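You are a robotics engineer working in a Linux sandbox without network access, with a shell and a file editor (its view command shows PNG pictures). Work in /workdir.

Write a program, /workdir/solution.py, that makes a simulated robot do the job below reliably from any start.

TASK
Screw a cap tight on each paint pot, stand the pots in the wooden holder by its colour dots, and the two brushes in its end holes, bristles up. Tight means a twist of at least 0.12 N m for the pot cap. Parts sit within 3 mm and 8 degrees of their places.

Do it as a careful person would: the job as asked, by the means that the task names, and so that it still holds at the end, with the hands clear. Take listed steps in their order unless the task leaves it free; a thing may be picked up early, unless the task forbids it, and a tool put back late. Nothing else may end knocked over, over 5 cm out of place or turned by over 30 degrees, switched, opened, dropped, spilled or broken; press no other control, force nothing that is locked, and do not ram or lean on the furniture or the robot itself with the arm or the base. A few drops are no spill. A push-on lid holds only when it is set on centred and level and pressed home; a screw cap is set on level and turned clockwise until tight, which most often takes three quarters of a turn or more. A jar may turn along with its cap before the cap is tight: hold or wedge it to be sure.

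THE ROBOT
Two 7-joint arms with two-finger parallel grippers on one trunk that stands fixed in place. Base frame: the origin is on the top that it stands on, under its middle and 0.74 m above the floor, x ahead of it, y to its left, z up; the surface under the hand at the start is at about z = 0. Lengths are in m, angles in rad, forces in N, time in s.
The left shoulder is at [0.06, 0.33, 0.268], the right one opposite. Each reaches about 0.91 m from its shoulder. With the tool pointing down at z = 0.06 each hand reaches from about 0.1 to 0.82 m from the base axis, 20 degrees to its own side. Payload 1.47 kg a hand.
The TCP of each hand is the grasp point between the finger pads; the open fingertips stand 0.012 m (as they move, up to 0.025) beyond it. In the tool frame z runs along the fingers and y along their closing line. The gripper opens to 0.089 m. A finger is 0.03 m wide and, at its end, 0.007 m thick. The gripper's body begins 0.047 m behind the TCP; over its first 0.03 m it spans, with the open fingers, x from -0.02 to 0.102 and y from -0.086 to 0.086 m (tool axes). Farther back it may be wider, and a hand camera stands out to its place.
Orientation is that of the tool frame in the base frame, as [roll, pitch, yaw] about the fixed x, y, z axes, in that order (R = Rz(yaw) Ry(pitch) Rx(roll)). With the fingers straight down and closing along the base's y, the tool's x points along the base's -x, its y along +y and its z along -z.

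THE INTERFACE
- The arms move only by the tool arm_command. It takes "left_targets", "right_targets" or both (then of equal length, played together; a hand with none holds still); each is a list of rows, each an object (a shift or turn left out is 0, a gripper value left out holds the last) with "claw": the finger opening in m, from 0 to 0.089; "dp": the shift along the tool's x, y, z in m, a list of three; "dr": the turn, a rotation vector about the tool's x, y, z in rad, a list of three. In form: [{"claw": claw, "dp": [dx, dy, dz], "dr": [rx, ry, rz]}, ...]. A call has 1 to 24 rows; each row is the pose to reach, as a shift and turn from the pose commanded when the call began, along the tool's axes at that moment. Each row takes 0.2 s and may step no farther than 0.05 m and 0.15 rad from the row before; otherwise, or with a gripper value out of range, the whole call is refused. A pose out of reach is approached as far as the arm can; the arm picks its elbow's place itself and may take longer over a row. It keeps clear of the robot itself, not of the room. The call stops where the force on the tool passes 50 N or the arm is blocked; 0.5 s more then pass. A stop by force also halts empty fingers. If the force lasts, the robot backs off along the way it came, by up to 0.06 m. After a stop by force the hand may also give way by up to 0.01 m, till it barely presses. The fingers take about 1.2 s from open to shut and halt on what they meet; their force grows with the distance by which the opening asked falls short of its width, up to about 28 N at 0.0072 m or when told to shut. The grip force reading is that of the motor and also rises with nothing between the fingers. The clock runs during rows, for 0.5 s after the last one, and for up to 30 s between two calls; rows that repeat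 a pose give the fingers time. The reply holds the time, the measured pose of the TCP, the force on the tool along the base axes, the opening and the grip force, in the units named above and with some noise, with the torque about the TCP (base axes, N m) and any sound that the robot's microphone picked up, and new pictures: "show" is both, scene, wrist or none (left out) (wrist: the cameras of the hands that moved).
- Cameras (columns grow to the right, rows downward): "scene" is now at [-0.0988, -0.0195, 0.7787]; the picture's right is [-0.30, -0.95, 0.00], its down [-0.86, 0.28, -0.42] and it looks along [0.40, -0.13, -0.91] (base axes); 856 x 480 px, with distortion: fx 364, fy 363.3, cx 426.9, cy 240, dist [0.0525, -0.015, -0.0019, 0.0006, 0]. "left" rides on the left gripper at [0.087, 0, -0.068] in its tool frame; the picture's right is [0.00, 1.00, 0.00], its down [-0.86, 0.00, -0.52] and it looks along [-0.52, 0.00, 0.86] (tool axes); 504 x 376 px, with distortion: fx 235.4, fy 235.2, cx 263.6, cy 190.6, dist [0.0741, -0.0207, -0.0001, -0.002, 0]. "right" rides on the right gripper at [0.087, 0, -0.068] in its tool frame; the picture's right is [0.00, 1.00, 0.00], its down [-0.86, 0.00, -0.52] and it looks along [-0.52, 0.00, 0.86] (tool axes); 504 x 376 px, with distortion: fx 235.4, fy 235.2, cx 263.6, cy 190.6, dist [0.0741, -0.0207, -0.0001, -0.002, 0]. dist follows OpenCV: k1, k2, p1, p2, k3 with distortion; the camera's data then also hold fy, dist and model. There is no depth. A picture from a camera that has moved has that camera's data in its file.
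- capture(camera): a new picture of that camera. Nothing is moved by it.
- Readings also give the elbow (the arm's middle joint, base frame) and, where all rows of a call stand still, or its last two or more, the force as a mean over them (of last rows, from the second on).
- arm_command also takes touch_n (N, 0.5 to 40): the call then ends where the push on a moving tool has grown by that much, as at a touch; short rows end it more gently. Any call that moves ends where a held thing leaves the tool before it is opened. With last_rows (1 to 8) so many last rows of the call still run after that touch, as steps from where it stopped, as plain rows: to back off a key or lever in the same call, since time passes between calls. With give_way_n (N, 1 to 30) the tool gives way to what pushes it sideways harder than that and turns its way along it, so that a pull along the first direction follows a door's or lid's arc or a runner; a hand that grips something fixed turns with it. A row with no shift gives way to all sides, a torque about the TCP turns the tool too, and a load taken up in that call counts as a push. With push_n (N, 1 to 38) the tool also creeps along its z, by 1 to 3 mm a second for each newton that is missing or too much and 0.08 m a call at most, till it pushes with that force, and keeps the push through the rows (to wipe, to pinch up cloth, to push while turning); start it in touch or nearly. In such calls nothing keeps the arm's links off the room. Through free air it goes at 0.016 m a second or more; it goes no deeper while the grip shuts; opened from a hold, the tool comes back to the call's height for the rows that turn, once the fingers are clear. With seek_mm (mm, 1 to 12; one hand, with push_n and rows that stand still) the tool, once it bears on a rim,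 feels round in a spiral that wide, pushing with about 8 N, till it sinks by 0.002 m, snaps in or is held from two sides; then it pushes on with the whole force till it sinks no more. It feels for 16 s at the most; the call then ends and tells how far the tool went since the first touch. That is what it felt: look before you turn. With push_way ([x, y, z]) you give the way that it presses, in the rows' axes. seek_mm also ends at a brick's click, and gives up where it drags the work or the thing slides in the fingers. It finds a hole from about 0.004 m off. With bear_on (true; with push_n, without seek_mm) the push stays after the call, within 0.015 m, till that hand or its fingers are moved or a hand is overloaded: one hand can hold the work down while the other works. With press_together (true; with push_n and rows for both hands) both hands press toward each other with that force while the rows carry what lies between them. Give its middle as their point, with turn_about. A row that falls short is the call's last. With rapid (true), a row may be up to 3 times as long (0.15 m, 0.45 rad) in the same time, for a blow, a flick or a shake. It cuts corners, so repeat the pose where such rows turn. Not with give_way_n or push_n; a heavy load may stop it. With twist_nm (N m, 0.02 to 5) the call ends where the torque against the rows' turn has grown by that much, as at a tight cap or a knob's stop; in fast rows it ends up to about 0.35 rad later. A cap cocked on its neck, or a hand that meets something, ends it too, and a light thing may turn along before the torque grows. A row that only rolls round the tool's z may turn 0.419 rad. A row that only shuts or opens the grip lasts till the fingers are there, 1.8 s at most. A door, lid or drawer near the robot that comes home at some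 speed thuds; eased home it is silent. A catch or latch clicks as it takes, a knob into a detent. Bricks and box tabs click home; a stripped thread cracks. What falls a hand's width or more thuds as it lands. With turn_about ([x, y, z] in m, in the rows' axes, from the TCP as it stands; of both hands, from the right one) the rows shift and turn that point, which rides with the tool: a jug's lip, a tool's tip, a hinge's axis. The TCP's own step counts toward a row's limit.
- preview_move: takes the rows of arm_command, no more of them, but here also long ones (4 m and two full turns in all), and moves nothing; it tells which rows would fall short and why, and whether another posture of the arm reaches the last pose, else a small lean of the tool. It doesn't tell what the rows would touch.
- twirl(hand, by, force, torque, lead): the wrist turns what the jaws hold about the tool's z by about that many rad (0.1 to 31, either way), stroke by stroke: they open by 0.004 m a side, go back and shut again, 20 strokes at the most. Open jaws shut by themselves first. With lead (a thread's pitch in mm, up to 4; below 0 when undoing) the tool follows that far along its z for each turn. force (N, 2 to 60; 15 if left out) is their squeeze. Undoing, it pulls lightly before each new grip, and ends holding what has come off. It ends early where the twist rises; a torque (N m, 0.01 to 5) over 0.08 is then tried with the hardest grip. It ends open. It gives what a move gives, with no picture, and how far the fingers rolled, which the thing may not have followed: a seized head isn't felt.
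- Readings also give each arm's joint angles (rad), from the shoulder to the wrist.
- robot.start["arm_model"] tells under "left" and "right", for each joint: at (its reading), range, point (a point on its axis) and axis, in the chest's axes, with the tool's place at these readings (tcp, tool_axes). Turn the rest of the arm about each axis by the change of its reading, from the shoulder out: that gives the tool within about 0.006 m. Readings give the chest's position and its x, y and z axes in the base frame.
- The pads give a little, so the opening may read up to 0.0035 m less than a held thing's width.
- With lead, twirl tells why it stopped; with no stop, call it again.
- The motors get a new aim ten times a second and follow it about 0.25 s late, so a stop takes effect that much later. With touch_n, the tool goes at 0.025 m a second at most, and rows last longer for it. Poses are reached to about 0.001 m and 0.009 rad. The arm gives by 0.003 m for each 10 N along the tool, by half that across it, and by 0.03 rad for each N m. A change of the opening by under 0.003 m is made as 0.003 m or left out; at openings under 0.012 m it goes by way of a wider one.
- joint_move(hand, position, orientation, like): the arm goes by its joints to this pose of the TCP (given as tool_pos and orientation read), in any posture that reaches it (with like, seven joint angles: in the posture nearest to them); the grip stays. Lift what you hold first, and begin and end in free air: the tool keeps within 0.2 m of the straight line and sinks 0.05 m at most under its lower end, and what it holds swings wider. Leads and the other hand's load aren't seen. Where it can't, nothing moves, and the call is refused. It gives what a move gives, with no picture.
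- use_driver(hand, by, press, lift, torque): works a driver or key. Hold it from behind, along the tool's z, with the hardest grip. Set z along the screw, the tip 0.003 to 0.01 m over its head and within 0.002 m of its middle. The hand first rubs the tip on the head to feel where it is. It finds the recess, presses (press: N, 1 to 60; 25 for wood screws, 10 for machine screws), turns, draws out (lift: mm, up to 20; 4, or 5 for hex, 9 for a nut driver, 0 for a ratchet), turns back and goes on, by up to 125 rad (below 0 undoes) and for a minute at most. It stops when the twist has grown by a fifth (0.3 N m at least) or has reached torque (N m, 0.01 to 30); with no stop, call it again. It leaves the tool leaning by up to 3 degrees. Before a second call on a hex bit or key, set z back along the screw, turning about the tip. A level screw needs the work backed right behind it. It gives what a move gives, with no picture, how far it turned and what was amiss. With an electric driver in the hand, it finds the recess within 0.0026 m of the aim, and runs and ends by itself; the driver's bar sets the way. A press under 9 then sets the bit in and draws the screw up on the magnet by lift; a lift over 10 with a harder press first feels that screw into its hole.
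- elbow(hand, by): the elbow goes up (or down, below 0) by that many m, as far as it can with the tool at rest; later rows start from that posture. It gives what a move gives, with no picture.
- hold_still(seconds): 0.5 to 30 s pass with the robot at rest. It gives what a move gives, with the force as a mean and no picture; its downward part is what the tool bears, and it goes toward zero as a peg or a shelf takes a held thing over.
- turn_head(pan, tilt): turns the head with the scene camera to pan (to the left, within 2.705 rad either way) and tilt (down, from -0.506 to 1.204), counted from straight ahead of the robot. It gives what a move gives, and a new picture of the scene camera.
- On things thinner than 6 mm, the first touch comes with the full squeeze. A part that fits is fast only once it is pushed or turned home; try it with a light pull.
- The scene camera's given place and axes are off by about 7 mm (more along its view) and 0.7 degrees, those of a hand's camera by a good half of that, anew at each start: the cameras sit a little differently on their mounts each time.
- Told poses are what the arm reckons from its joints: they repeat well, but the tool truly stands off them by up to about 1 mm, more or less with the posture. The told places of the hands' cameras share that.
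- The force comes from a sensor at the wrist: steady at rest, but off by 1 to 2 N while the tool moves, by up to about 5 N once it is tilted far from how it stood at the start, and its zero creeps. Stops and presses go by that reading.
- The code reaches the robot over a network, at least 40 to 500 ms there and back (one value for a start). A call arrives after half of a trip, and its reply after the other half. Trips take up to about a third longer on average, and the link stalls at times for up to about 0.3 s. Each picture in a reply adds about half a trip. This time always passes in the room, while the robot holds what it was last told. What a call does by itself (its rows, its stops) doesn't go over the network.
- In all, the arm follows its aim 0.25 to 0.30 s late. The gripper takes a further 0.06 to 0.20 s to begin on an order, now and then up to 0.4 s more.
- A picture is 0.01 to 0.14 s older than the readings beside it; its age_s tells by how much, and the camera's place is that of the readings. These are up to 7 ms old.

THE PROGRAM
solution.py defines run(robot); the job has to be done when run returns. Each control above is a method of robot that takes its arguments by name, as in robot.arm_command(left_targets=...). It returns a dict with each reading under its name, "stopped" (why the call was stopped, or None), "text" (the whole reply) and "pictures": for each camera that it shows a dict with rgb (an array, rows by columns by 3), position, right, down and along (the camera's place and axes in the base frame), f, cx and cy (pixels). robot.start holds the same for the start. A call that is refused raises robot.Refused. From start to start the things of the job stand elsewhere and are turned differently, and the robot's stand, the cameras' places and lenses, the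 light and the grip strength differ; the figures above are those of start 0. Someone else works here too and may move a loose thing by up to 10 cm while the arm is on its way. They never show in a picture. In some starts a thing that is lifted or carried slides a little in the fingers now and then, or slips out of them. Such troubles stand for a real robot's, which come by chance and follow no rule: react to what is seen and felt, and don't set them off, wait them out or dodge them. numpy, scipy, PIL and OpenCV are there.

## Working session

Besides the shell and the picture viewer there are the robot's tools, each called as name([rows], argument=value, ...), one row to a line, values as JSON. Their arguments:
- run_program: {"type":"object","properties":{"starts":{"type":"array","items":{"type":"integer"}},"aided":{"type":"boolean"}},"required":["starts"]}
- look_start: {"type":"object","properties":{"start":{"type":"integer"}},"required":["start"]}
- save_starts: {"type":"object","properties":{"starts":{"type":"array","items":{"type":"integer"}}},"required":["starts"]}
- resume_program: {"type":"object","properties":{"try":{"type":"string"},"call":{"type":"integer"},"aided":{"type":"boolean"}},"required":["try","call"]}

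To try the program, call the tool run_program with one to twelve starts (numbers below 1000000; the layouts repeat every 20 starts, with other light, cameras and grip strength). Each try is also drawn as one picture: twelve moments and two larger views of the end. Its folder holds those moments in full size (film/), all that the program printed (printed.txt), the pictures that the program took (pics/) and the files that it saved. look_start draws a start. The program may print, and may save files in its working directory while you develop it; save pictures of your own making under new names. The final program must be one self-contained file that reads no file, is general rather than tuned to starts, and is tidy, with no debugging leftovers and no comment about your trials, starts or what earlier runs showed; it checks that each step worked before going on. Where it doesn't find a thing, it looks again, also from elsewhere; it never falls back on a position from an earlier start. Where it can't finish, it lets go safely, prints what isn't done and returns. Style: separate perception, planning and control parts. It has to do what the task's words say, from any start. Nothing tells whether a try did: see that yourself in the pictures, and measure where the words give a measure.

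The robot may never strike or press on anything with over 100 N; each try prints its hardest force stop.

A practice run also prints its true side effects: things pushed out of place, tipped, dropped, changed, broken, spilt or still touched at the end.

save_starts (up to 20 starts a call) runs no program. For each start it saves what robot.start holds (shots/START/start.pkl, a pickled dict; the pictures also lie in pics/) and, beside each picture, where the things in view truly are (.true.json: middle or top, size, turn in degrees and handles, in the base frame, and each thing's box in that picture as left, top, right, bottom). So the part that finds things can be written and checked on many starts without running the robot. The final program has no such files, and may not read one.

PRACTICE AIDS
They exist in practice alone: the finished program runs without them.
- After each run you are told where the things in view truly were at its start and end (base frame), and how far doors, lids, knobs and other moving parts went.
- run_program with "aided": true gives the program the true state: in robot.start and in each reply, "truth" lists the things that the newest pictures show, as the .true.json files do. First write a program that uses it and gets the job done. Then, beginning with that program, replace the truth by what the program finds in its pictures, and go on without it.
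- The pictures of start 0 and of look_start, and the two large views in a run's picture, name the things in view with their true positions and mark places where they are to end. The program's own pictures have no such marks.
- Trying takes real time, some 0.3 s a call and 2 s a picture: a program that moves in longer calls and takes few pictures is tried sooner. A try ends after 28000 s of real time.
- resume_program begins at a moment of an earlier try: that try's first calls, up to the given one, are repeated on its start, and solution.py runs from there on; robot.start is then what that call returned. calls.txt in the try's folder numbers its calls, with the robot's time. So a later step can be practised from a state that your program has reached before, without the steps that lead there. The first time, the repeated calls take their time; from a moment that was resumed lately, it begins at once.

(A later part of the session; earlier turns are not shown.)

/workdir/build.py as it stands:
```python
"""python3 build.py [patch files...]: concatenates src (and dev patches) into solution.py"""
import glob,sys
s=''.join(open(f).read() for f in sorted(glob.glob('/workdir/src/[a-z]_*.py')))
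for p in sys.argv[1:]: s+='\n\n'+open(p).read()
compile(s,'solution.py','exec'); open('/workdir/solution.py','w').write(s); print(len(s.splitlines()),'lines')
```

```bash
cd /workdir && cat src/g_plan.py src/h_arm.py
```

```text
# Degrees between the hand and the axis of a cap or pot; the last ones are for one that has fallen on its head.
LEANS = (0, 15, -15, 30, -30, 40, -40, 50, 60, 70, 80, 150, 165, 180, -130, -120)


@dataclass(eq=False)
class Reach:
    """A tool pose that one arm can take."""
    side: str
    tool: Pose
    joints: np.ndarray
    cost: float
    opening: float
    detour: float = 0.0      # the cost of getting there from the arm's present posture
    sweep: float = 0.0       # how far the hand can turn clockwise from there


def cheapest(reaches, what):
    best = min(reaches, key=lambda reach: reach.cost + reach.detour, default=None)
    if best is None or not np.isfinite(best.cost):
        raise Setback(f"there is no way to {what}")
    return best


def can(plan, *arguments):
    """Whether a plan can be made."""
    try:
        plan(*arguments)
    except Setback:
        return False
    return True


def raised(pose, height):
    """The pose, lifted to a height if it is lower."""
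    return pose.shifted(max(0.0, height - pose.pos[2]) * UP)


def drawn_back(tool, height):
    """The tool pose, raised to a height: along its own axis, but at 45 degrees if that is flatter."""
    way = at_height(-tool.z / max(-tool.z[2], norm(tool.z[:2])), 1.0)
    return tool.shifted(max(0.0, height - tool.pos[2]) * way)


def filled_in(postures):
    """Close-set postures along a path on which the joints turn evenly from one posture to the next."""
    return np.concatenate([np.linspace(a, b, 2 + int(np.abs(b - a).sum() / 0.06)) for a, b in zip(postures, postures[1:])])


class Planner:
    """Chooses hands, grasps and paths. It reads the world and the arms' readings, and moves nothing."""

    def __init__(self, start, world, arms):
        self.world, self.arms = world, arms
        self.chains = {side: Chain(start, side) for side in arms}
        self.failed = []         # reaches that were tried in vain
        self.engaged = None      # the side whose hand already stands over the thing to be taken
        self.parks = {}
        self.choose_parks()

    def choose_parks(self):
        """Where each hand waits: ahead of its shoulder and, once the mat is known, well beside that."""
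        for side, chain in self.chains.items():
            beside = OUTWARD[side] * (self.world.mat.pose.pos[1] - chain.shoulder[1]) + 0.46 if self.world.mat else 0.0
            place = chain.shoulder + 0.28 * X + OUTWARD[side] * np.clip(beside, 0.06, 0.24) * Y
            tool = Pose(at_height(place, 0.25), hand_axes(0.0))
            self.parks[side] = Reach(side, tool, chain.posture([tool])[0][0], 0.0, WIDE_OPEN)

    # ----- clearances

    def gaps(self, side, joints, on_tool, other_joints, without=()):
        """For each posture: the least gap to the ground, and the least gap to anything else."""
        centres, radii = self.chains[side].spheres(joints, on_tool)
        world, other = self.world, self.chains[OTHER[side]]
        if world.mat is None:
            return np.full((2, len(joints)), 1.0)
        gap = np.full(centres.shape[:2], 1.0)
        for solid in world.solids(without) + world.rests + HEAD_POST + other.column:
            gap = np.minimum(gap, solid.distance(centres))
        x, y, z = np.moveaxis(world.mat.pose.local(centres), -1, 0)
        beside = MAT_SIZE[1] / 2 + WALL_BESIDE_MAT
        gap = np.minimum.reduce([gap, MAT_SIZE[0] / 2 - x, y + beside, np.maximum(beside - y, z - 0.15)])
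        (others,), other_radii = other.spheres(other_joints[None], np.r_[HAND_BODY, FINGERS_BULK])
        other_radii[-len(FOREARM) - len(UPPER_ARM):] += ARMS_APART
        for centre, radius in zip(others, other_radii):
            gap = np.minimum(gap, np.linalg.norm(centres - centre, axis=-1) - radius)
        hand = slice(len(on_tool))
        for solid in self.chains[side].column:
            gap[:, hand] = np.minimum(gap[:, hand], solid.distance(centres[:, hand]))
        for index in range(-len(UPPER_ARM), 0):
            to_link = np.linalg.norm(centres[:, hand] - centres[:, [index]], axis=-1) - radii[index]
            gap[:, hand] = np.minimum(gap[:, hand], to_link)
        return (world.ground_gap(centres) - radii).min(1), (gap - radii).min(1)

    def appraise(self, side, tools, opening, without=()):
        """A Reach for each tool pose, which is entered from above; the other arm is taken to be parked."""
        chain, hand = self.chains[side], hand_spheres(opening)
        joints, cost = chain.posture(tools)
        for share in (0.0, 0.2, 0.55, 1.0):
            live = np.flatnonzero(np.isfinite(cost))
            if len(live):
                poses = [drawn_back(tools[i], tools[i].pos[2] + share * (JUMP_HEIGHT - tools[i].pos[2])) for i in live]
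                above, reached = chain.solve(poses, joints[live])
                ground, gap = self.gaps(side, above, hand, self.parks[OTHER[side]].joints, without)
                free = reached & np.isfinite(chain.strain(above)) & (ground > 0.001) & (gap > 0.001)
                cost[live] += np.where(free, 0.7 * ramp(gap, 0.012, 0.0) ** 2, np.inf)
        for old in self.failed:
            pos, axes = stacked(tools)
            alike = ramp(np.sum(axes * old.tool.axes, (1, 2)), 2.2, 3.0) * (np.linalg.norm(pos - old.tool.pos, axis=1) < 0.03)
            cost += (old.side == side) * 0.8 * alike
        detours = 0.03 * np.abs(joints - self.arms[side].joints).sum(1) + (self.engaged == OTHER[side])
        return [Reach(side, tool, angles, price + (math.pi - tool.tilt), opening, detour)
                for tool, angles, price, detour in zip(tools, joints, cost, detours)]

    # ----- taking and placing

    def grasps(self, thing, deepest):
        """Ways to take a thing at most so far behind the fingertips: (lean against its axis, tool pose, cost)."""
        shape, tip = thing.shape, fingertip(thing.shape.width)
        frame = Pose.along(thing.pose.pos + shape.held.mean() * thing.pose.z, thing.pose.z)
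        contacts = np.array([(x, 0.0, tip - depth) for x in (0.0, 0.008, -0.008, 0.011, -0.011, 0.014, -0.014)
                             for depth in (0.009, 0.007, 0.0045, 0.003, 0.0015) if depth <= deepest])
        tips = np.array([(x, side * (shape.width / 2 + out), tip) for side in (1, -1) for out in (0.0, 0.013)
                         for x in np.linspace(-1, 1, 7) * FINGER_HALF_WIDTH])
        band = np.arange(*(shape.held - shape.held.mean()), 0.0005)
        for lean in np.radians((65, 75) if shape is BRUSH else LEANS):
            line = contacts[:, None] + band[:, None] * hand_axes(0.0, lean)[2]
            on_pad = 0.0005 * np.sum((line[..., 2] < tip) & (np.abs(line[..., 0]) < 0.0135), 1)
            weakness = 2 * ramp(on_pad, 0.013, 0.0) + 40 * np.abs(contacts[:, 0]) + 10 * (contacts[:, 2] - tip + 0.009)
            for azimuth in np.radians(range(0, 360, 15)):
                axes = frame.axes @ hand_axes(azimuth, lean)
                if axes[2, 2] > -math.cos(math.radians(80 if shape is BRUSH else 68)) or abs(axes[2, 1]) > 0.55:
                    continue
                origins = frame.pos - contacts @ axes.T
                points = origins[:, None] + tips @ axes.T
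                gap = np.min([self.world.ground_gap(points), self.world.holder.solid.distance(points),
                              (points - thing.foot) @ thing.pose.z], (0, 2))
                costs = np.where((gap > 0.0015) & (on_pad > 0.004), weakness, np.inf)
                if np.isfinite(costs.min()):
                    yield lean, Pose(origins[costs.argmin()], axes), costs.min()

    def placings(self, side, shape, grip, seat):
        """Reaches that put a thing, held so, on a seat."""
        target = seat.pose_for(shape).shifted(0.002 * UP * (seat.depth == 0))
        tools = [target.turned(spin * target.z) @ grip.inverse() for spin in np.radians(range(0, 360, 15))]
        without = [seat.host] if isinstance(seat.host, Thing) else []
        return self.appraise(side, tools, shape.width + 0.012, without)

    def delivery(self, side, seat):
        """The best Reach at a seat to which the arm can bring its load, and the tool pose a little above it."""
        load = self.arms[side].load
        reaches = self.placings(side, load.thing.shape, load.grip, seat)
        for reach in sorted(reaches, key=lambda reach: reach.cost + reach.detour)[:6]:
            above = reach.tool.shifted((seat.depth + 0.022) * UP)
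            if np.isfinite(reach.cost) and can(self.route, reach, above):
                return reach, above
        raise Setback(f"there is no way to set down the {load.thing}")

    def transfer(self, thing, seat):
        """The best Reach to take a thing with, so that the same hand can put it on a seat.

        A close fit needs a cap or pot that was measured standing level, and a hand whose camera sees past it.
        """
        choices = []
        for spare, deepest, price in ((0.018, 0.009, 0.0), (0.009, 0.003, 0.4)):        # roomy, then cramped
            grasps = [grasp for grasp in self.grasps(thing, deepest)
                      if not seat.depth or thing.shape is BRUSH or (abs(grasp[0]) < 0.3 and thing.pose.tilt < 0.1)]
            for side in self.arms if grasps else ():
                picks = self.appraise(side, [tool for _, tool, _ in grasps], thing.shape.width + spare, [thing])
                places = {}
                for (lean, tool, weakness), pick in zip(grasps, picks):
                    pick.cost += weakness + price
                    if pick.cost < min((choice.cost + choice.detour for choice in choices), default=np.inf):
                        if lean not in places:
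                            places[lean] = self.placings(side, thing.shape, tool.inverse() @ thing.pose, seat)
                        pick.cost += min(place.cost + 0.08 * abs(place.joints[6] - pick.joints[6]) for place in places[lean])
                        choices.append(pick)
            if any(choice.cost < 1.0 for choice in choices):
                break
        return cheapest(choices, f"move the {thing}")

    def free_seats(self, shape, axis=UP):
        """A few places on the mat with room round them, handiest first."""
        mat = self.world.mat
        middles = mat.pose.place(
            level_grid((0.035 - MAT_SIZE[0] / 2, mat.leaflet_foot - 0.03), (-0.24, 0.24), 0.0, 0.01).reshape(-1, 3))
        middles[:, 2] += shape.reach_down(axis)
        points = middles + np.linspace(-0.5, 0.5, 7)[:, None, None] * shape.length * axis
        room = np.min([solid.distance(points).min(0) for solid in self.world.solids() + self.world.rests], 0)
        awkward = sum(np.abs(np.linalg.norm((middles - chain.shoulder)[:, :2], axis=1) - 0.42) for chain in self.chains.values())
        merit = np.where(room > shape.radius + 0.012, np.minimum(room, 0.06) - 0.1 * awkward, -np.inf)
        for _ in range(4):
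            best = middles[merit.argmax()]
            if np.isfinite(merit.max()):
                yield Seat(mat, mat.pose.local(best - shape.length / 2 * axis), axis=tuple(axis))
            merit[np.linalg.norm(middles - best, axis=1) < 0.06] = -np.inf

    def relay(self, thing):
        """A free seat to which a thing can be taken and at which it is easier to take; upright, if that can be."""
        lying = [heading(azimuth) for azimuth in np.radians((0, 90, -90, 180))]
        for axis in lying[:3] if thing.shape is BRUSH else [UP] + lying * (thing.pose.tilt > 1.8):
            for seat in self.free_seats(thing.shape, axis):
                if can(self.transfer, thing, seat):
                    return seat
        raise Setback(f"there is no way to move the {thing}")

    # ----- screwing

    def windings(self, side, pos, without, longest):
        """Reaches from which a hand, fingers down round a cap at `pos`, can turn clockwise."""
        step = math.radians(10)
        ring = self.appraise(side, [Pose(pos, hand_axes(-step * i)) for i in range(36)], CAP.width + 0.008, without)
        for first, start in enumerate(ring):
            worst = start.cost
            for count in range(1, int(longest / step) + 1):
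                last, now = ring[(first + count - 1) % 36], ring[(first + count) % 36]
                worst = max(worst, now.cost)
                if not np.isfinite(worst) or max(abs(now.joints[6]), abs(last.joints[6])) > WRIST_ROLL:
                    break
                cost = worst + 0.2 * start.cost + longest / (count * step)
                yield Reach(side, start.tool, start.joints, cost, start.opening, start.detour, count * step)

    def screwing(self, pot):
        """The best Reach to screw down the cap of a standing pot from."""
        shape = POTS[pot.name, pot.stage or Stage.CAPPED]
        pos = pot.foot + (shape.length / 2 + shape.held[0] - 0.002 + fingertip(CAP.width)) * UP
        return cheapest([reach for side in self.arms for reach in self.windings(side, pos, [pot], 3.3)],
                        f"turn the cap of the {pot}")

    def vise(self, side, pot, grip):
        """Where one hand holds a pot by its cap, in the air, so that the other can take its body from the side."""
        for height in (0.16, 0.19, 0.22):
            foot = np.array([0.27, 0.05 * OUTWARD[side], height])
            if np.isfinite(self.steadying(OTHER[side], foot, 0.0).cost):
                pos = foot + (grip.pos[2] + pot.shape.length / 2) * UP
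                return cheapest(self.windings(side, pos, [], 1.6), f"hold up the {pot}")
        raise Setback(f"there is no room to tighten the {pot}")

    def steadying(self, side, foot, back):
        """The Reach that takes a pot's body from the side, below the other hand's fingers, or stands `back` from it."""
        axes = hand_axes(OUTWARD[side] * math.pi / 2, math.radians(-80))
        tool = Pose(foot + 0.010 * UP - (0.012 + back) * axes[:, 2], axes)
        return self.appraise(side, [tool], VISE_OPENING)[0]

    # ----- looking and travelling

    def viewpoint(self, side, point, azimuth):
        """The Reach, fingers down over a point, with the camera as near to an azimuth as can be; None if there is none."""
        offsets = (0.0, 0.3, -0.3, 0.6, -0.6)
        reaches = self.appraise(side, [Pose(point, hand_axes(azimuth + offset)) for offset in offsets], WIDE_OPEN)
        return next((reach for reach in reaches if reach.cost < 1.5), None)

    def route(self, reach, goal):
        """A clear path that rises, swings over, and comes down to a goal near a Reach.

        Returns the postures of the swing, between which the joints turn evenly, and whether the change
        of posture is so big that it is to be made by the joints.
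        """
        side = reach.side
        arm, chain = self.arms[side], self.chains[side]
        far = np.abs(arm.joints - reach.joints).max() > 0.7
        by_joints = (far and not arm.load) or angle_between(arm.tool.z, goal.z) > 0.8
        lowest = JUMP_HEIGHT if by_joints else (SAFE_HEIGHT + arm.hang()) * (apart(arm.tool.pos, goal.pos) > 0.03)
        on_tool = hand_spheres(arm.opening)
        if arm.load:
            on_tool = np.r_[on_tool, load_spheres(arm.load.thing.shape, arm.load.grip)]

        def gaps(postures):
            return np.minimum(*self.gaps(side, filled_in(postures), on_tool, self.arms[OTHER[side]].joints))

        start, end = chain.solve([arm.tool, goal], [arm.joints, reach.joints])[0]
        heights = [lowest] + [height for height in np.arange(0.11, 0.33, 0.035) if height > lowest]
        trials = []
        for detour, height in itertools.product((None, 0 * X, -0.05 * X, 0.05 * X), heights):
            ends = [drawn_back(arm.tool, height), drawn_back(goal, height)]
            (first,), up = chain.solve(ends[:1], [arm.joints], free_elbow=True)
            (last,), over = chain.solve(ends[1:], [end])
            stops, midway = [first, last], True
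            if detour is not None:
                middle = Pose((ends[0].pos + ends[1].pos) / 2 + detour, chain.poses([(first + last) / 2])[0].axes)
                (via,), midway = chain.solve([middle], [(first + last) / 2])
                stops.insert(1, via)
            if up and over and midway:
                rise, across, descent = (gaps(leg) for leg in ([start, first], stops, [last, end]))
                if rise.min() > min(0.002, rise[0]) - 0.001 and descent.min() > 0.0:
                    if across.min() > 0.012:
                        return stops, by_joints
                    trials.append((across.min(), stops))
        widest = max((gap for gap, _ in trials), default=0.0)
        if widest < 0.0005:
            raise Setback("there is no clear path")
        return next(stops for gap, stops in trials if gap > widest - 0.002), by_joints


# ======================================================================================
# Control
# ======================================================================================


@dataclass
class Load:
    """A thing in a hand: its pose in the tool's frame, and the place that it was taken from."""
    thing: Thing
    grip: Pose
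    origin: Seat
    measured: bool = False   # whether a picture has shown the grip yet


def rows_along(poses, step, angle=0.13):
    """Evenly spaced poses along a path, without its first."""
    rows = [max(norm(b.pos - a.pos) / step, turn_between(a, b) / angle) + 1e-9 for a, b in zip(poses, poses[1:])]
    marks = np.r_[0.0, np.cumsum(rows)]
    places = np.interp(np.linspace(0, marks[-1], math.ceil(marks[-1]) + 1)[1:], marks, range(len(poses)))
    legs = np.minimum(places.astype(int), len(poses) - 2)
    return [between(poses[leg], poses[leg + 1], place - leg) for leg, place in zip(legs, places)]


class Rig:
    """The robot's controls and its latest readings."""

    def __init__(self, robot):
        self.robot, self.reading = robot, robot.start
        self.arms = {side: Arm(self, side) for side in OUTWARD}
        self.scene_mount = np.zeros(6)

    def call(self, control, **arguments):
        try:
            reply = getattr(self.robot, control)(**arguments)
        except self.robot.Refused as refusal:
            raise Setback(f"{control} was refused: {refusal}") from refusal
        if "left_tool_pos" in reply:
            self.reading = reply
        return reply

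    def look(self):
        return View(self.call("capture", camera="scene")["pictures"]["scene"], self.scene_mount)


class Arm:
    """One arm with its hand and camera. `aim` is the pose last commanded."""

    def __init__(self, rig, side):
        self.rig, self.side = rig, side
        self.aim = self.tool
        self.load, self.shut = None, False
        self.mount = np.zeros(6)
        self._tool_from_camera = self._camera(rig.reading["pictures"][side]).inverse() @ self.tool

    def _read(self, name):
        return np.array(self.rig.reading[f"{self.side}_{name}"], float)

    @staticmethod
    def _camera(picture):
        axes = Rotation.from_matrix(np.array([picture[k] for k in ("right", "down", "along")]).T).as_matrix()
        return Pose(np.array(picture["position"], float), axes)

    @property
    def tool(self):
        return Pose(self._read("tool_pos"), Rotation.from_euler("xyz", self._read("orientation")).as_matrix())

    @property
    def joints(self):
        return self._read("joint angles")

    @property
    def opening(self):
        return float(self._read("grip_width"))

    def twist_about(self, point):
        """The torque on the tool about the vertical through a point."""
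        return float((self._read("moment") + np.cross(self.tool.pos - point, self._read("wrist_force")))[2])

    def look(self):
        picture = self.rig.call("capture", camera=self.side)["pictures"][self.side]
        return View(picture, self.mount, self._camera(picture) @ self._tool_from_camera, self.opening)

    def command(self, rows, **options):
        return self.rig.call("arm_command", **{f"{self.side}_targets": rows}, **options)

    def follow(self, poses, **options):
        """Plays poses, one a row. Returns False if a touch or a twist, asked for in the options, ended it."""
        while poses:
            count = 1 + sum(1 for _ in itertools.takewhile(lambda pose: turn_between(self.aim, pose) < 2.9, poses[1:24]))
            steps = [self.aim.inverse() @ pose for pose in poses[:count]]
            reply = self.command([{"dp": step.pos.tolist(), "dr": turn_of(step.axes).tolist()} for step in steps], **options)
            self.aim, poses = poses[count - 1], poses[count:]
            if not self._arrived(reply, bool(options)):
                return False
        return True

    def _arrived(self, reply, may_stop):
        stopped = reply["stopped"]
        short = "out of reach" in reply["text"] or norm(self.tool.pos - self.aim.pos) > 0.012
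        if stopped or short:
            self.aim = self.tool
        if self.load and not self.holds(self.load.thing.shape):
            raise Setback(f"the {self.load.thing} slipped out of the fingers")
        if "left the tool" in (stopped or ""):
            raise Setback(f"what the {self.side} hand held has slipped")
        if (stopped and not may_stop) or (short and not stopped):
            raise Setback(f"the {self.side} arm did not get there: {stopped or 'out of reach'}")
        return not stopped

    def move(self, *poses, step=0.035, **options):
        """Goes along straight lines."""
        return self.follow(rows_along([self.aim, *poses], step), **options)

    def corrected(self, goal):
        """The aim that brings the tool to a goal if it stays as far off its aim as it is now."""
        return goal @ (self.tool.inverse() @ self.aim)

    def jump(self, goal, joints):
        """Goes by the joints, into this posture."""
        reply = self.rig.call("joint_move", hand=self.side, position=goal.pos.tolist(), like=joints.tolist(),
                              orientation=Rotation.from_matrix(goal.axes).as_euler("xyz").tolist())
        self.aim = goal
        self._arrived(reply, False)

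    def feel_down(self):
        """Presses lightly downward and feels round for a hole."""
        self.command([{}, {}], push_n=6.0, seek_mm=4.0, push_way=(-self.tool.axes[2]).tolist())
        self.aim = self.tool

    def hang(self):
        """How far the fingertips, or what they hold, reach under the TCP."""
        points = hand_spheres(self.opening)[:-len(HAND_BODY)]
        if self.load:
            points = np.r_[points, load_spheres(self.load.thing.shape, self.load.grip)]
        return float(-np.min(points[:, :3] @ self.tool.axes[2]))

    def open(self, opening):
        self.load, self.shut = None, False
        if abs(self.opening - opening) > 0.002:
            self.command([{"claw": float(min(opening, WIDE_OPEN))}])

    def holds(self, shape):
        return -0.0035 < self.opening - shape.width < 0.002

    def clasp(self, shape):
        self.shut = True
        self.command([{"claw": 0.0}])
        if self.opening > shape.width + 0.002:
            self.command([{}, {}])
        if not self.holds(shape):
            raise Setback(f"the {self.side} fingers shut to {self.opening:.4f} m, not on what was meant")
```

```bash
cd /workdir && cat src/i_work.py src/j_job.py
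```

```text
TIGHT_TWIST = 0.25          # N m, twice what the task asks for
# Offsets at which a close fit is tried in turn; x lies towards the camera, the way it judges worst.
NUDGES = 0.0015 * np.array([0 * X, 0 * X, -X, X, Y, -Y])


class Worker:
    """The skills. Each one checks what it did, and raises Setback if that is not as it should be."""

    def __init__(self, robot):
        self.rig = Rig(robot)
        self.arms = self.rig.arms
        self.world = World()
        self.planner = Planner(robot.start, self.world, self.arms)
        self.calibrated = False
        self.latest = None       # the Reach last made for

    # ----- getting about

    def travel(self, reach, goal=None):
        """Brings an arm to a Reach, or to a goal near it."""
        arm, chain, goal = self.arms[reach.side], self.planner.chains[reach.side], goal or reach.tool
        self.latest = reach
        stops, by_joints = self.planner.route(reach, goal)
        if not by_joints:
            arm.move(*[arm.corrected(pose) for pose in (*chain.poses(filled_in(stops)), goal)])
            return
        poses = chain.poses(stops)
        if arm.aim.pos[2] < poses[0].pos[2] - 0.003:
            arm.move(poses[0])
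        for pose, joints in zip(poses[1:], stops[1:]):
            arm.jump(pose, joints)
        if goal.pos[2] < arm.aim.pos[2] - 0.003:
            arm.move(goal)

    def park(self, side):
        park = self.planner.parks[side]
        if norm(self.arms[side].tool.pos - park.tool.pos) > 0.01 or turn_between(self.arms[side].tool, park.tool) > 0.1:
            self.travel(park)

    def employ(self, reach, goal=None):
        """Parks the other arm and brings this one, empty, to a Reach or to a goal near it."""
        self.park(OTHER[reach.side])
        try:
            self.travel(reach, goal)
        except Setback:
            self.park(reach.side)
            self.travel(reach, goal)
        return self.arms[reach.side]

    # ----- looking

    def survey(self):
        """Looks at the whole kit, with the scene camera and from several sides with the hands' cameras."""
        world = self.world
        for side in self.arms:
            self.park(side)
        scene = self.rig.look() if self.calibrated else self._find_kit()
        views = {side: self._tour(side, self._holder_stops(side)) for side in self.arms}
        if not self.calibrated:
            scene, views = self._calibrate(scene, views)
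        views = [*views["left"], *views["right"]]
        holder = Holder.find(views, world.mat, world.holder.paints)
        if holder is None or holder.refit(views, 0.002) < 0.35:
            raise Setback("the holder was not found")
        world.shift_holder(holder.pose)
        world.take_stock(views + [scene])
        for side in self.arms:
            if world.missing():
                views += self._tour(side, self._outer_stops(side))
                world.take_stock(views + [scene])

    def _find_kit(self):
        for gaze in (None, (0.0, 1.1), (-0.5, 1.0), (0.5, 1.0)):
            if gaze:
                self.rig.call("turn_head", pan=gaze[0], tilt=gaze[1])
            scene = self.rig.look()
            mat = Mat.find([scene])
            holder = mat and Holder.find([scene], mat)
            if holder:
                self.world.mat, self.world.holder = mat, holder
                return scene
        raise Setback("the mat with the holder was not found")

    def _holder_stops(self, side):
        low = 0.21 if self.calibrated else 0.15
        stops = ((0.0, 0.13, 0.21, 0.9), (-0.04, 0.0, low, -0.3), (0.0, 0.12, 0.21, -1.6), (0.02, -0.01, low, -2.9))
        return [(at_height(self.world.holder.pose.pos + x * X + OUTWARD[side] * y * Y, z), OUTWARD[side] * azimuth)
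                for x, y, z, azimuth in stops]

    def _outer_stops(self, side):
        stops = ((-0.2, 0.08, 0.0), (-0.14, 0.22, 0.0), (0.0, 0.27, 1.6), (-0.02, 0.2, -1.6))
        return [(at_height(self.world.mat.pose.place(np.array([x, OUTWARD[side] * y, 0.0])), 0.24), OUTWARD[side] * azimuth)
                for x, y, azimuth in stops]

    def _tour(self, side, stops):
        views = []
        for point, azimuth in stops:
            reach = self.planner.viewpoint(side, point, azimuth)
            if reach:
                views.append(self.employ(reach).look())
        return views

    def _calibrate(self, scene, views):
        """Finds how the three cameras sit on their mounts; returns the pictures corrected for it."""
        world, rough = self.world, self.world.holder
        for side, arm in self.arms.items():
            mount = hand_camera_mount(views[side], world.mat, rough) if len(views[side]) > 2 else None
            if mount is None:
                raise Setback(f"the {side} hand's camera could not be set against the holder")
            arm.mount, views[side] = mount, [view.remounted(mount) for view in views[side]]
        close = [*views["left"], *views["right"]]
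        mat, holder = Mat.find(close), Holder.find(close, world.mat)
        if not (mat and holder):
            raise Setback("the mat with the holder was not found")
        world.mat, world.holder = mat, holder
        self.rig.scene_mount = scene_camera_mount(scene, [mat, holder], rough.pose.pos - holder.pose.pos)
        self.planner.choose_parks()
        self.calibrated = True
        return scene.remounted(self.rig.scene_mount), views

    def check_load(self, arm):
        """Measures anew how a thing sits in the fingers; returns the picture."""
        view, load = arm.look(), arm.load
        load.grip, load.measured = grip_in_view(view, load.thing.shape, load.grip, load.measured), True
        load.thing.pose = view.tool @ load.grip
        return view

    # ----- taking and placing

    def take(self, thing, plan):
        """Shuts a hand on a thing, after a close look; `plan` gives the Reach for the thing as it is known."""
        reach = plan()
        for _ in range(4):
            tips = reach.tool.place(hand_spheres(reach.opening)[:, :3])[:, 2].min()
            rise = max(SAFE_HEIGHT, thing.pose.pos[2] + thing.shape.reach_down(-thing.pose.z) + 0.02) - tips
            arm = self.employ(reach, drawn_back(reach.tool, reach.tool.pos[2] + rise))
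            arm.open(reach.opening)
            self.world.track(arm.look(), thing)
            self.planner.engaged = reach.side
            last, reach = reach, plan()
            self.planner.engaged = None
            if (reach.side == last.side and abs(reach.opening - last.opening) < 0.001
                    and apart(reach.tool.pos, last.tool.pos) < 0.012 and turn_between(reach.tool, last.tool) < 0.3):
                break
        else:
            raise Setback(f"the {thing} does not stay put")
        goal = arm.corrected(reach.tool)
        arm.move(drawn_back(goal, arm.aim.pos[2] - 0.008))
        if not arm.move(goal, step=0.01, touch_n=3.0) and arm.tool.pos[2] > reach.tool.pos[2] + 0.002:
            raise Setback(f"the fingers met something on the way to the {thing}")
        arm.clasp(thing.shape)
        return arm, reach

    def lift(self, arm, thing):
        """Lifts what the fingers are shut on, and looks how it hangs."""
        grip, mat = arm.tool.inverse() @ thing.pose, self.world.mat
        origin = Seat(mat, mat.pose.local(thing.foot), axis=tuple(thing.pose.z))
        arm.load = Load(thing, grip.shifted(-(grip.pos + thing.shape.held.mean() * grip.z)[1] * Y), origin)
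        self.world.things.remove(thing)
        height = arm.aim.pos[2] + 0.04
        arm.move(drawn_back(arm.aim, height) if thing.shape is CAP else raised(arm.aim, height), step=0.02)
        self.check_load(arm)

    def place(self, arm, seat):
        """Puts the thing in a hand on a seat and lets go of it."""
        thing = arm.load.thing
        for nudge in NUDGES if seat.depth else NUDGES[:2]:
            self.bring_over(arm, seat)
            if self.lower(arm, seat, turn(azimuth_of(arm.tool.axes[:, 0]) * UP) @ nudge):
                break
        else:
            if seat.host is not self.world.holder or not self.feel_in(arm, seat):
                raise Setback(f"the {thing} does not go home")
        thing.pose = seat.pose_for(thing.shape)
        self.world.things.append(thing)
        self.let_go(arm, thing.shape.width + 0.012)

    def seated_tool(self, arm, seat):
        """The tool pose at which the thing in the hand is on the seat."""
        held, target = arm.tool @ arm.load.grip, seat.pose_for(arm.load.thing.shape)
        return arm.tool.turned(swing(held.z, target.z), held.pos).shifted(target.pos - held.pos)

    def bring_over(self, arm, seat):
        """Brings the thing in a hand just over a seat's rim, by pictures that show both."""
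        load, on_mat = arm.load, seat.host is self.world.mat
        for looks in range(8):
            goal = self.seated_tool(arm, seat).shifted((seat.depth + 0.004) * UP)
            off, too_high = apart(goal.pos, arm.tool.pos), arm.tool.pos[2] - goal.pos[2]
            if off > 0.015 or turn_between(goal, arm.tool) > 0.12 or too_high > 0.04:
                self.travel(*self.planner.delivery(arm.side, seat))
            elif looks and (on_mat or (off < 0.002 and abs(too_high) < 0.003)):
                return
            elif looks:
                way = [arm.corrected(pose) for pose in (raised(goal, arm.tool.pos[2] - 0.008), goal)]
                if not arm.move(*way, step=0.005, touch_n=5.0):
                    raise Setback(f"the {load.thing} met something over its place")
            view = self.check_load(arm)
            if seat.host is self.world.holder:
                self.world.track_holder(view, seat.foot, [load.thing.solid])
            elif not on_mat:
                self.world.track(view, seat.host, [load.thing.solid])
        raise Setback(f"the {load.thing} could not be lined up")

    def lower(self, arm, seat, nudge):
        """Lowers the thing until it bears, and tells whether it is home; if not, raises it again."""
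        goal = self.seated_tool(arm, seat).shifted(nudge)
        way = [arm.corrected(goal.shifted(height * UP)) for height in (seat.depth + 0.003, -0.006)]
        push = 8.0 if seat.host is self.world.holder else 4.0        # a pot's chamfer needs a push to guide it in
        touched = not arm.move(*way, step=0.003 if seat.depth else 0.004, touch_n=push)
        if touched and arm.tool.pos[2] < goal.pos[2] + (0.003 if isinstance(seat.host, Thing) else 0.005):
            return True
        arm.move(arm.corrected(raised(arm.tool, goal.pos[2] + seat.depth + 0.004)))
        return False

    def feel_in(self, arm, seat):
        """Finds a hole in the holder by touch, and tells whether the thing is home."""
        self.bring_over(arm, seat)
        goal = self.seated_tool(arm, seat)
        if not arm.move(arm.corrected(goal), step=0.003, touch_n=2.0):
            arm.feel_down()
        return arm.tool.pos[2] < goal.pos[2] + 0.005

    def let_go(self, arm, opening):
        """Opens the fingers and draws them back."""
        arm.open(opening)
        back = arm.aim.shifted(-0.03 * arm.aim.z)
        arm.move(back, back.shifted(0.02 * UP), step=0.02)

    def carry(self, thing, seat):
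        arm, _ = self.take(thing, partial(self.planner.transfer, thing, seat))
        self.lift(arm, thing)
        self.place(arm, seat)

    def set_aside(self, thing):
        self.carry(thing, self.planner.relay(thing))

    def move_thing(self, thing, seat):
        """Takes a thing to a seat; by way of free places on the mat if no hand can do it in one go."""
        for other in self.world.in_the_way(thing, seat):
            self.set_aside(other)
        for _ in range(3):
            if not can(self.planner.transfer, thing, seat):
                self.set_aside(thing)
        self.carry(thing, seat)

    # ----- screwing

    def screw_tight(self, pot):
        """Runs a pot's cap down where the pot stands, then tightens it while the other hand holds the pot."""
        arm = self.run_down(pot)
        self.lift(arm, pot)
        turner = self.planner.vise(arm.side, pot, arm.load.grip)
        self.travel(turner)
        pot.pose = arm.tool @ arm.load.grip
        helper = self.arms[OTHER[arm.side]]
        helper.open(VISE_OPENING)
        self.travel(self.planner.steadying(helper.side, pot.foot, 0.11))
        self.check_load(arm)
        if pot.pose.tilt > 0.1 or apart(pot.pose.pos, arm.tool.pos) > 0.005:
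            raise Setback(f"the {pot} hangs askew in the fingers")
        standoff = helper.aim
        try:
            hold = helper.corrected(self.planner.steadying(helper.side, pot.foot, 0.0).tool)
            helper.move(hold.shifted(-0.05 * hold.z), step=0.02)
            if not helper.move(hold, step=0.01, touch_n=4.0):
                raise Setback(f"the second hand met something on the way to the {pot}")
            self.tighten(pot, arm, helper, turner.sweep)
        finally:
            helper.open(VISE_OPENING)
            helper.move(standoff)
        self.park(helper.side)
        self.place(arm, arm.load.origin)

    @staticmethod
    def stroke(start, sweep, step):
        """Poses that turn the hand clockwise and follow the thread."""
        return [start.turned(-angle * UP).shifted(-angle * THREAD_LEAD * UP)
                for angle in np.linspace(0, sweep, math.ceil(sweep / step) + 1)]

    def run_down(self, pot):
        """Turns a cap, stroke by stroke, until it is seen to be most of the way down; returns the arm that holds it."""
        turned = 0.0
        while turned < 2.5 * math.tau:
            arm, reach = self.take(pot, partial(self.planner.screwing, pot))
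            start, top = arm.aim, arm.tool.pos[2]
            pressing = start.shifted(-0.004 * UP)        # this keeps the pot from turning along
            arm.follow(self.stroke(pressing, reach.sweep, 0.14), twist_nm=TIGHT_TWIST)
            arm.move(Pose(start.pos - (top - arm.tool.pos[2]) * UP, arm.aim.axes))
            if pot.stage >= Stage.NEARLY_DOWN:
                pot.restage(Stage.SCREWED)
                return arm
            self.let_go(arm, reach.opening)
            turned += reach.sweep
        raise Setback(f"the cap of the {pot} does not go down its thread")

    def tighten(self, pot, arm, helper, longest):
        """The helper takes the pot's body; the cap is turned in small steps until both wrists feel the twist."""
        def twists():
            return np.array([arm.twist_about(pot.pose.pos), -helper.twist_about(pot.pose.pos)])

        start, rest = arm.aim, twists()
        helper.clasp(POTS[pot.name, Stage.OPEN])
        for _ in range(50):
            twist, left = min(twists() - rest), longest - turn_between(start, arm.aim)
            if twist >= TIGHT_TWIST:
                return
            if left < 0.1:
                self.take_again(arm, start)
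            else:
                arm.follow(self.stroke(arm.aim, min(0.06 + 0.9 * (TIGHT_TWIST - max(twist, 0.0)), left), 0.06)[1:])
        raise Setback(f"the cap of the {pot} does not come tight")

    @staticmethod
    def take_again(arm, start):
        """Lets go of the cap of a pot that the other hand holds, turns back to the start of a stroke, and takes it again."""
        load = arm.load
        arm.open(VISE_OPENING)
        try:
            arm.move(Pose(arm.aim.pos, start.axes))
        finally:
            arm.clasp(CAP)
            arm.load = load

    # ----- after a setback

    def recover(self):
        """Notes what was tried in vain, puts down what a hand still holds, and gets both hands clear."""
        self.planner.engaged = None
        if self.latest:
            self.planner.failed.append(self.latest)
        for arm in sorted(self.arms.values(), key=lambda arm: arm.load is not None):
            if arm.load:
                self.unload(arm)
            self.withdraw(arm)

    def unload(self, arm):
        """Puts a thing down where it was taken, or else on a free place, or else right below."""
        shape = arm.load.thing.shape
        for seat in [arm.load.origin, *self.planner.free_seats(shape, X if shape is BRUSH else UP)]:
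            if arm.load and arm.holds(shape):
                with suppress(Setback):
                    self.place(arm, seat)
        held, arm.load = arm.load and arm.opening > 0.004, None
        if held:
            with suppress(Setback):
                arm.move(Pose(at_height(arm.aim.pos, 0.0), arm.aim.axes), step=0.005, touch_n=3.0)

    def withdraw(self, arm):
        """Parks an empty hand; where no path is found or the arm balks, it first edges away."""
        if arm.shut:
            arm.open(arm.opening + 0.008)
        park = self.planner.parks[arm.side]
        for way in (-arm.tool.z, UP, unit(park.tool.pos - arm.tool.pos), UP):
            if arm.tool.pos[2] > 0.12:
                with suppress(Setback):
                    return self.park(arm.side)
            with suppress(Setback):
                arm.move(arm.aim.shifted(0.05 * way), step=0.01, touch_n=5.0)
        arm.jump(park.tool, park.joints)


class Job:
    """Works through the task's steps in their order, and starts from a fresh survey after any setback."""

    TRIES = 6                # for one step
    PATIENCE = 24            # setbacks in all

    def __init__(self, robot):
        self.worker = Worker(robot)
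        self.world = self.worker.world
        self.tight = set()       # paints whose cap was felt to be tight
        self.tries = Counter()

    def run(self):
        troubled = False
        for _ in range(self.PATIENCE):
            step = "look at the kit"
            try:
                if troubled:
                    self.worker.recover()
                troubled = False
                self.worker.survey()
                self.tight &= {pot.name for pot in self.world.things if pot.stage}
                if self.next_step() is None:
                    break
                while (todo := self.next_step()) is not None:
                    step, action = todo
                    self.tries[step] += 1
                    print(step)
                    action()
            except Exception as setback:        # whatever went wrong, the hands must end empty and clear
                print(f"setback while trying to {step}: {setback}")
                troubled = True
        self.finish()

    def steps(self):
        """What is left to do, in order, as (name, action); the action is None while a thing for it is missing."""
        world = self.world
        pots = {paint: next(iter(world.named(paint)), None) for paint in world.holder.paints}
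        for paint, pot in pots.items():
            if not pot or pot.stage == Stage.OPEN:
                yield f"cap the {paint} pot", pot and world.named("cap") and partial(self.cap, pot)
            if paint not in self.tight:
                yield f"tighten the {paint} pot", pot and pot.stage and partial(self.tighten, pot)
        for (paint, pot), socket in zip(pots.items(), SOCKETS):
            seat = Seat.in_holder(world.holder, socket)
            if not (pot and seat.holds(pot)):
                yield f"stand the {paint} pot in the holder", pot and paint in self.tight and partial(self.stand, pot, seat)
        seats = [Seat.in_holder(world.holder, hole) for hole in END_HOLES]
        loose = [brush for brush in world.named("brush") if not any(seat.holds(brush) for seat in seats)]
        for end, seat in zip(("first", "second"), seats):
            if not any(seat.holds(brush) for brush in world.named("brush")):
                brush = min(loose, key=lambda brush: norm(brush.pose.pos - seat.pose_for(BRUSH).pos), default=None)
                yield f"stand a brush in the {end} end hole", brush and partial(self.stand, brush, seat)

    def next_step(self):
        return next(((name, action) for name, action in self.steps() if action and self.tries[name] < self.TRIES), None)

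    def make_ready(self, pot):
        """Moves a pot that does not stand where a hand can turn its cap."""
        for _ in range(2):
            if pot.pose.tilt > 0.15 or (pot.stage != Stage.CAPPED and not can(self.worker.planner.screwing, pot)):
                self.worker.set_aside(pot)

    def cap(self, pot):
        self.make_ready(pot)
        caps = self.world.named("cap")
        pots = [other for other in self.world.things if other.stage == Stage.OPEN]
        distances = np.array([[norm(cap.pose.pos - other.pose.pos) for cap in caps] for other in pots])
        pairs = dict(zip(*linear_sum_assignment(distances ** 2)))
        cap = caps[pairs.get(pots.index(pot), distances[pots.index(pot)].argmin())]
        self.worker.move_thing(cap, Seat.on_pot(pot))
        self.world.things.remove(cap)
        pot.restage(Stage.CAPPED)

    def tighten(self, pot):
        self.make_ready(pot)
        self.worker.screw_tight(pot)
        self.tight.add(pot.name)

    def stand(self, thing, seat):
        self.worker.move_thing(thing, seat)

    def finish(self):
        try:
            self.worker.recover()
        except Setback as setback:
            print(f"the hands could not be parked: {setback}")
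        left = [name for name, _ in self.steps()] if self.world.holder else ["the whole job"]
        print("not done: " + "; ".join(left) if left else "all done")


def run(robot):
    Job(robot).run()
```

```bash
cd /workdir && cp -r src src_bak6 && python3 build.py && python3 lint.py; awk 'length>120{print FILENAME":"FNR": "$0}' src/*.py; cat ed.py; cat dbg.py; cat p_flip.py
```

```text
2063 lines
undefined []
unused []
attrs? []
long [688, 894, 922, 964, 1024, 1096, 1125, 1209, 1271, 1338, 1352, 1410, 1545, 1547, 1701, 1924, 2017]
src/d_holder.py:101:         image = (seen_colour(views, "wood", grid) - 0.5 * seen_colour(views, "mat", grid)) * (mat.solid.distance(grid) < 0.1)
src/e_world.py:160:             for brush in self.named("brush") if abs(brush.pose.pos[2] - REST_HEIGHT) < 0.005 for along in (0.013, 0.096)]
src/e_world.py:188:                 if not any(merit > 0.6 and thing.solid.distance(view.slide(spot, np.arange(0, 0.16, 0.004))).min() < 0.004
src/e_world.py:230:         trials = [(odds * fit.support * (1.0 if shape is BRUSH or self._at_rest(shape, pose, views[0].screens) else 0.7), pose)
src/e_world.py:290:         pose, fit = shape.fit([view], view.tool @ start, (across, aside, distance), (12 * aside, tilt, 12 * aside), axes)
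src/f_chain.py:58:         self.column = [Solid(level_pose(*at_height(self.shoulder + ahead * X, top / 2)), (radius, radius, top / 2), True)
src/f_chain.py:87:             step = (rates @ np.linalg.solve(rates.transpose(0, 2, 1) @ rates + 1e-4 * np.eye(6), miss[..., None]))[..., 0]
src/g_plan.py:47:     return np.concatenate([np.linspace(a, b, 2 + int(np.abs(b - a).sum() / 0.06)) for a, b in zip(postures, postures[1:])])
src/g_plan.py:109:             alike = ramp(np.sum(axes * old.tool.axes, (1, 2)), 2.2, 3.0) * (np.linalg.norm(pos - old.tool.pos, axis=1) < 0.03)
src/g_plan.py:176:                         pick.cost += min(place.cost + 0.08 * abs(place.joints[6] - pick.joints[6]) for place in places[lean])
src/g_plan.py:190:         awkward = sum(np.abs(np.linalg.norm((middles - chain.shoulder)[:, :2], axis=1) - 0.42) for chain in self.chains.values())
src/g_plan.py:248:         """The Reach, fingers down over a point, with the camera as near to an azimuth as can be; None if there is none."""
src/h_arm.py:91:             count = 1 + sum(1 for _ in itertools.takewhile(lambda pose: turn_between(self.aim, pose) < 2.9, poses[1:24]))
src/h_arm.py:93:             reply = self.command([{"dp": step.pos.tolist(), "dr": turn_of(step.axes).tolist()} for step in steps], **options)
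src/i_work.py:94:         return [(at_height(self.world.mat.pose.place(np.array([x, OUTWARD[side] * y, 0.0])), 0.24), OUTWARD[side] * azimuth)
src/i_work.py:317:         """Lets go of the cap of a pot that the other hand holds, turns back to the start of a stroke, and takes it again."""
src/j_job.py:49:                 yield f"stand the {paint} pot in the holder", pot and paint in self.tight and partial(self.stand, pot, seat)
def sub(f,a,b,n=1):
    f='/workdir/src/'+f.removesuffix('.py')+'.py' if not f.startswith('/') else f
    s=open(f).read(); assert a in s,(f,a[:80]); open(f,'w').write(s.replace(a,b,n))
# ---- dev patch
import time as _t, traceback as _tb, pickle as _pk
np.set_printoptions(precision=1,suppress=True,linewidth=200)
_S={'rig':None,'truth':None,'n':0,'depth':0,'pic':-1,'rec':[],'calls':[]}
def _now(): return _S['rig'].reading['time'] if _S['rig'] else 0
_F=[]
def _log(*a):
    if not _F: _F.append(open('log.txt','w'))
    _print('%6.1f #%d'%(_now(),_S['n']),'  '*_S['depth'],*a,flush=True,file=_F[0])
import builtins as _b
_print=_b.print
def print(*a):
    _log('>>>',*a)
    if not str(a[0]).startswith(('cap the','tighten the','stand ')): _print('%.0f'%_now(),str(a[0])[:900 if 'Trace' in str(a[0]) else 170],flush=True)
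_call=Rig.call
def _c(self,control,**k):
    _S['rig']=self; r=_call(self,control,**k); _S['n']+=1
    if control in('capture','turn_head'): _S['pic']+=1
    if r.get('truth'): _S['truth']=r['truth']
    _S['calls'].append((control,_S['pic'],{x:y for x,y in r.items() if x not in('pictures','text') and (x!='truth' or control=='capture')}))
    if r.get('stopped') and 'changed by as' not in r['stopped']: _log('stop',control,r['stopped'][:150])
    if 'out of reach' in r['text']: _log('TEXT',r['text'][:400].replace('\n',' | '))
    for l in r['text'].split('\n'):
        if any(w in l for w in('sound','heard','thud','crack','click')): _log('SOUND',l[:150])
    return r
Rig.call=_c
def _err(th,pose=None):
    pose=pose or th.pose
    if not _S['truth']: return ''
    key={'cap':'cap','brush':'brush'}.get(th.name,'paint pot'); c=pose.pos
    if th.name in PAINTS: c=pose.pos+(0.02195-th.shape.length/2)*pose.z
    T=[x for x in _S['truth'] if key in x['name']]
    if not T: return 'no truth'
    x=min(T,key=lambda x:norm(np.array(x['centre'])-c)); s='err %s tilt %s'%((c-np.array(x['centre']))*1e3,x.get('tilt'))
    C=[y for y in _S['truth'] if 'cap' in y['name'] and norm(np.subtract(y['centre'],x['centre']))<0.03]
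    return s+(' capz %.0f'%(1e3*norm(np.subtract(C[0]['centre'],x['centre']))) if th.stage and C else '')
def _th(t): return '%s%s %s t%.0f %s'%(t,'' if t.stage is None else int(t.stage),t.pose.pos*1e3,np.degrees(t.pose.tilt),_err(t))
def _rd(r): return f"{r.side[0]} {r.tool.pos*1e3} az{math.degrees(azimuth_of(r.tool.axes[:,0])):.0f} tilt{180-math.degrees(r.tool.tilt):.0f} c{r.cost:.2f} o{r.opening*1e3:.0f} q{r.joints}"
def _wrap(cls,name,before=None,after=None):
    f=getattr(cls,name)
    def g(self,*a,**k):
        if before: _log(name,before(self,*a,**k))
        _S['depth']+=bool(before)
        try: r=f(self,*a,**k)
        finally: _S['depth']-=bool(before)
        if after: _log(name+':',after(self,r,*a,**k))
        return r
    setattr(cls,name,g)
def _P(p): return (p.pos,p.axes)
def _V(v): return dict(pic=v._pic,pos=v.pos,axes=v.axes,tool=v.tool and _P(v.tool),opening=v.opening)
def _T(t): return (t.name,_P(t.pose),t.stage and int(t.stage)) if t.stage!=0 else (t.name,_P(t.pose),0)
def _W(w): return dict(mat=(_P(w.mat.pose),w.mat.leaflet_foot),holder=(_P(w.holder.pose),w.holder.paints),things=[_T(t) for t in w.things],rests=[(_P(s.pose),s.half) for s in w.rests])
_vi=View.__init__
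def _vinit(self,*a,**k): _vi(self,*a,**k); self._pic=_S['pic']
View.__init__=_vinit
def _record(cls,name,f):
    o=getattr(cls,name)
    def g(self,*a): _S['rec'].append(dict(what=name,n=_S['n'],truth=_S['truth'],**f(self,*a))); return o(self,*a)
    setattr(cls,name,g)
_record(World,'track',lambda w,v,it,sc=():dict(view=_V(v),world=_W(w),item=w.things.index(it) if isinstance(it,Thing) else None,screens=[(_P(s.pose),s.half) for s in sc]))
_record(World,'track_holder',lambda w,v,spot,sc:dict(view=_V(v),world=_W(w),spot=spot,screens=[(_P(s.pose),s.half) for s in sc]))
_record(World,'take_stock',lambda w,vs:dict(views=[_V(v) for v in vs],world=_W(w)))
_giv=grip_in_view
def grip_in_view(view,shape,grip,measured):
    _S['rec'].append(dict(what='grip',n=_S['n'],truth=_S['truth'],view=_V(view),grip=_P(grip),measured=measured,shape='cap' if shape is CAP else 'brush' if shape is BRUSH else [(k[0],int(k[1])) for k,s in POTS.items() if s is shape][0]))
    g=_giv(view,shape,grip,measured)
    if norm(g.pos-grip.pos)>0.002 or angle_between(g.z,grip.z)>0.07: _log('SLID',(g.pos-grip.pos)*1e3,'%.0f deg'%np.degrees(angle_between(g.z,grip.z)))
    if g is grip and not measured: _log('UNSEEN')
    return g
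def _stock(w,r,*a): return 'holder %s %.1f\n'%(w.holder.pose.pos*1e3,np.degrees(azimuth_of(w.holder.pose.axes[:,0])))+'\n'.join('         '+_th(t) for t in w.things)
_wrap(World,'take_stock',None,_stock)
_wrap(World,'track',None,lambda w,r,v,it,*a:'p%d '%v._pic+(_th(it) if isinstance(it,Thing) else 'holder %s %.2f'%(it.pose.pos*1e3,np.degrees(azimuth_of(it.pose.axes[:,0])))))
_wrap(World,'track_holder',None,lambda w,r,v,*a:'p%d %s %.2f'%(v._pic,w.holder.pose.pos*1e3,np.degrees(azimuth_of(w.holder.pose.axes[:,0]))))
_wrap(Worker,'_calibrate',None,lambda w,r,*a:'mounts %s %s %s mat %s %.3f'%(w.arms['left'].mount*1e3,w.arms['right'].mount*1e3,w.rig.scene_mount*1e3,w.world.mat.pose.pos*1e3,w.world.mat.leaflet_foot))
_wrap(Worker,'travel',lambda w,r,g=None:_rd(r))
_wrap(Worker,'check_load',None,lambda w,r,arm:'p%d grip %s z %s %s'%(r._pic,arm.load.grip.pos*1e3,np.degrees(arm.load.grip.z),_th(arm.load.thing)))
_wrap(Arm,'clasp',None,lambda a,r,s:'%s %.4f tool %s'%(a.side,a.opening,a.tool.pos*1e3))
_wrap(Worker,'lower',None,lambda w,r,arm,seat,n:'%s off %s'%(r,(np.array(_S['calls'][-1 if r else -2][2][arm.side+'_tool_pos'])-w.seated_tool(arm,seat).pos)*1e3))
_wrap(Worker,'feel_in',None,lambda w,r,arm,seat:'%s off %s'%(r,(arm.tool.pos-w.seated_tool(arm,seat).pos)*1e3))
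_tw=Arm.twist_about
_TW=[]
def _twa(self,p): r=_tw(self,p); _TW.append(r); return r
Arm.twist_about=_twa
def _tws(*a):
    x=np.reshape(_TW,(-1,2))*[1,-1]; x=(x-x[0])*100; _TW.clear(); return ' '.join('%.0f/%.0f'%tuple(p) for p in x[1:])
_wrap(Worker,'tighten',None,_tws)
for _n in ('survey','run_down','recover','set_aside','unload','withdraw'):
    _wrap(Worker,_n,lambda *a,**k:'')
_run=run
def run(robot):
    t=_t.process_time()
    try: _run(robot)
    except Exception: print(_tb.format_exc())
    _log('cpu %.1f'%(_t.process_time()-t))
    _pk.dump(dict(rec=_S['rec'],calls=_S['calls']),open('rec.pkl','wb'))
def _run(robot):
    w=Worker(robot); w.survey()
    caps=sorted(w.world.named('cap'),key=lambda c:(c.pose.tilt>0.1,-c.pose.pos[0]))
    def put(thing,tilt):
        for az in (90,-90,0,180):
            axis=turn(math.radians(az)*UP)@turn(math.radians(tilt)*Y)@UP
            for seat in w.planner.free_seats(thing.shape,axis):
                if can(w.planner.transfer,thing,seat):
                    print('put',tilt,az); w.carry(thing,seat); return
        print('no way',tilt)
    track=World.track
    def blind(self,view,item,screens=()):
        if item.pose.tilt<1: track(self,view,item,screens)
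    World.track=blind
    for thing,tilts in ((caps[0],(90,180)),(caps[1],(90,))):
        try:
            for tilt in tilts: put(thing,tilt)
        except Setback as e: print('setback',e); w.recover()
    for thing in caps[:2]:
        for side in w.arms:
            for az in (0.5,2.5,-1.5):
                r=w.planner.viewpoint(side,at_height(thing.pose.pos,0.1),az)
                if r: w.employ(r).look()
    w.survey()
```

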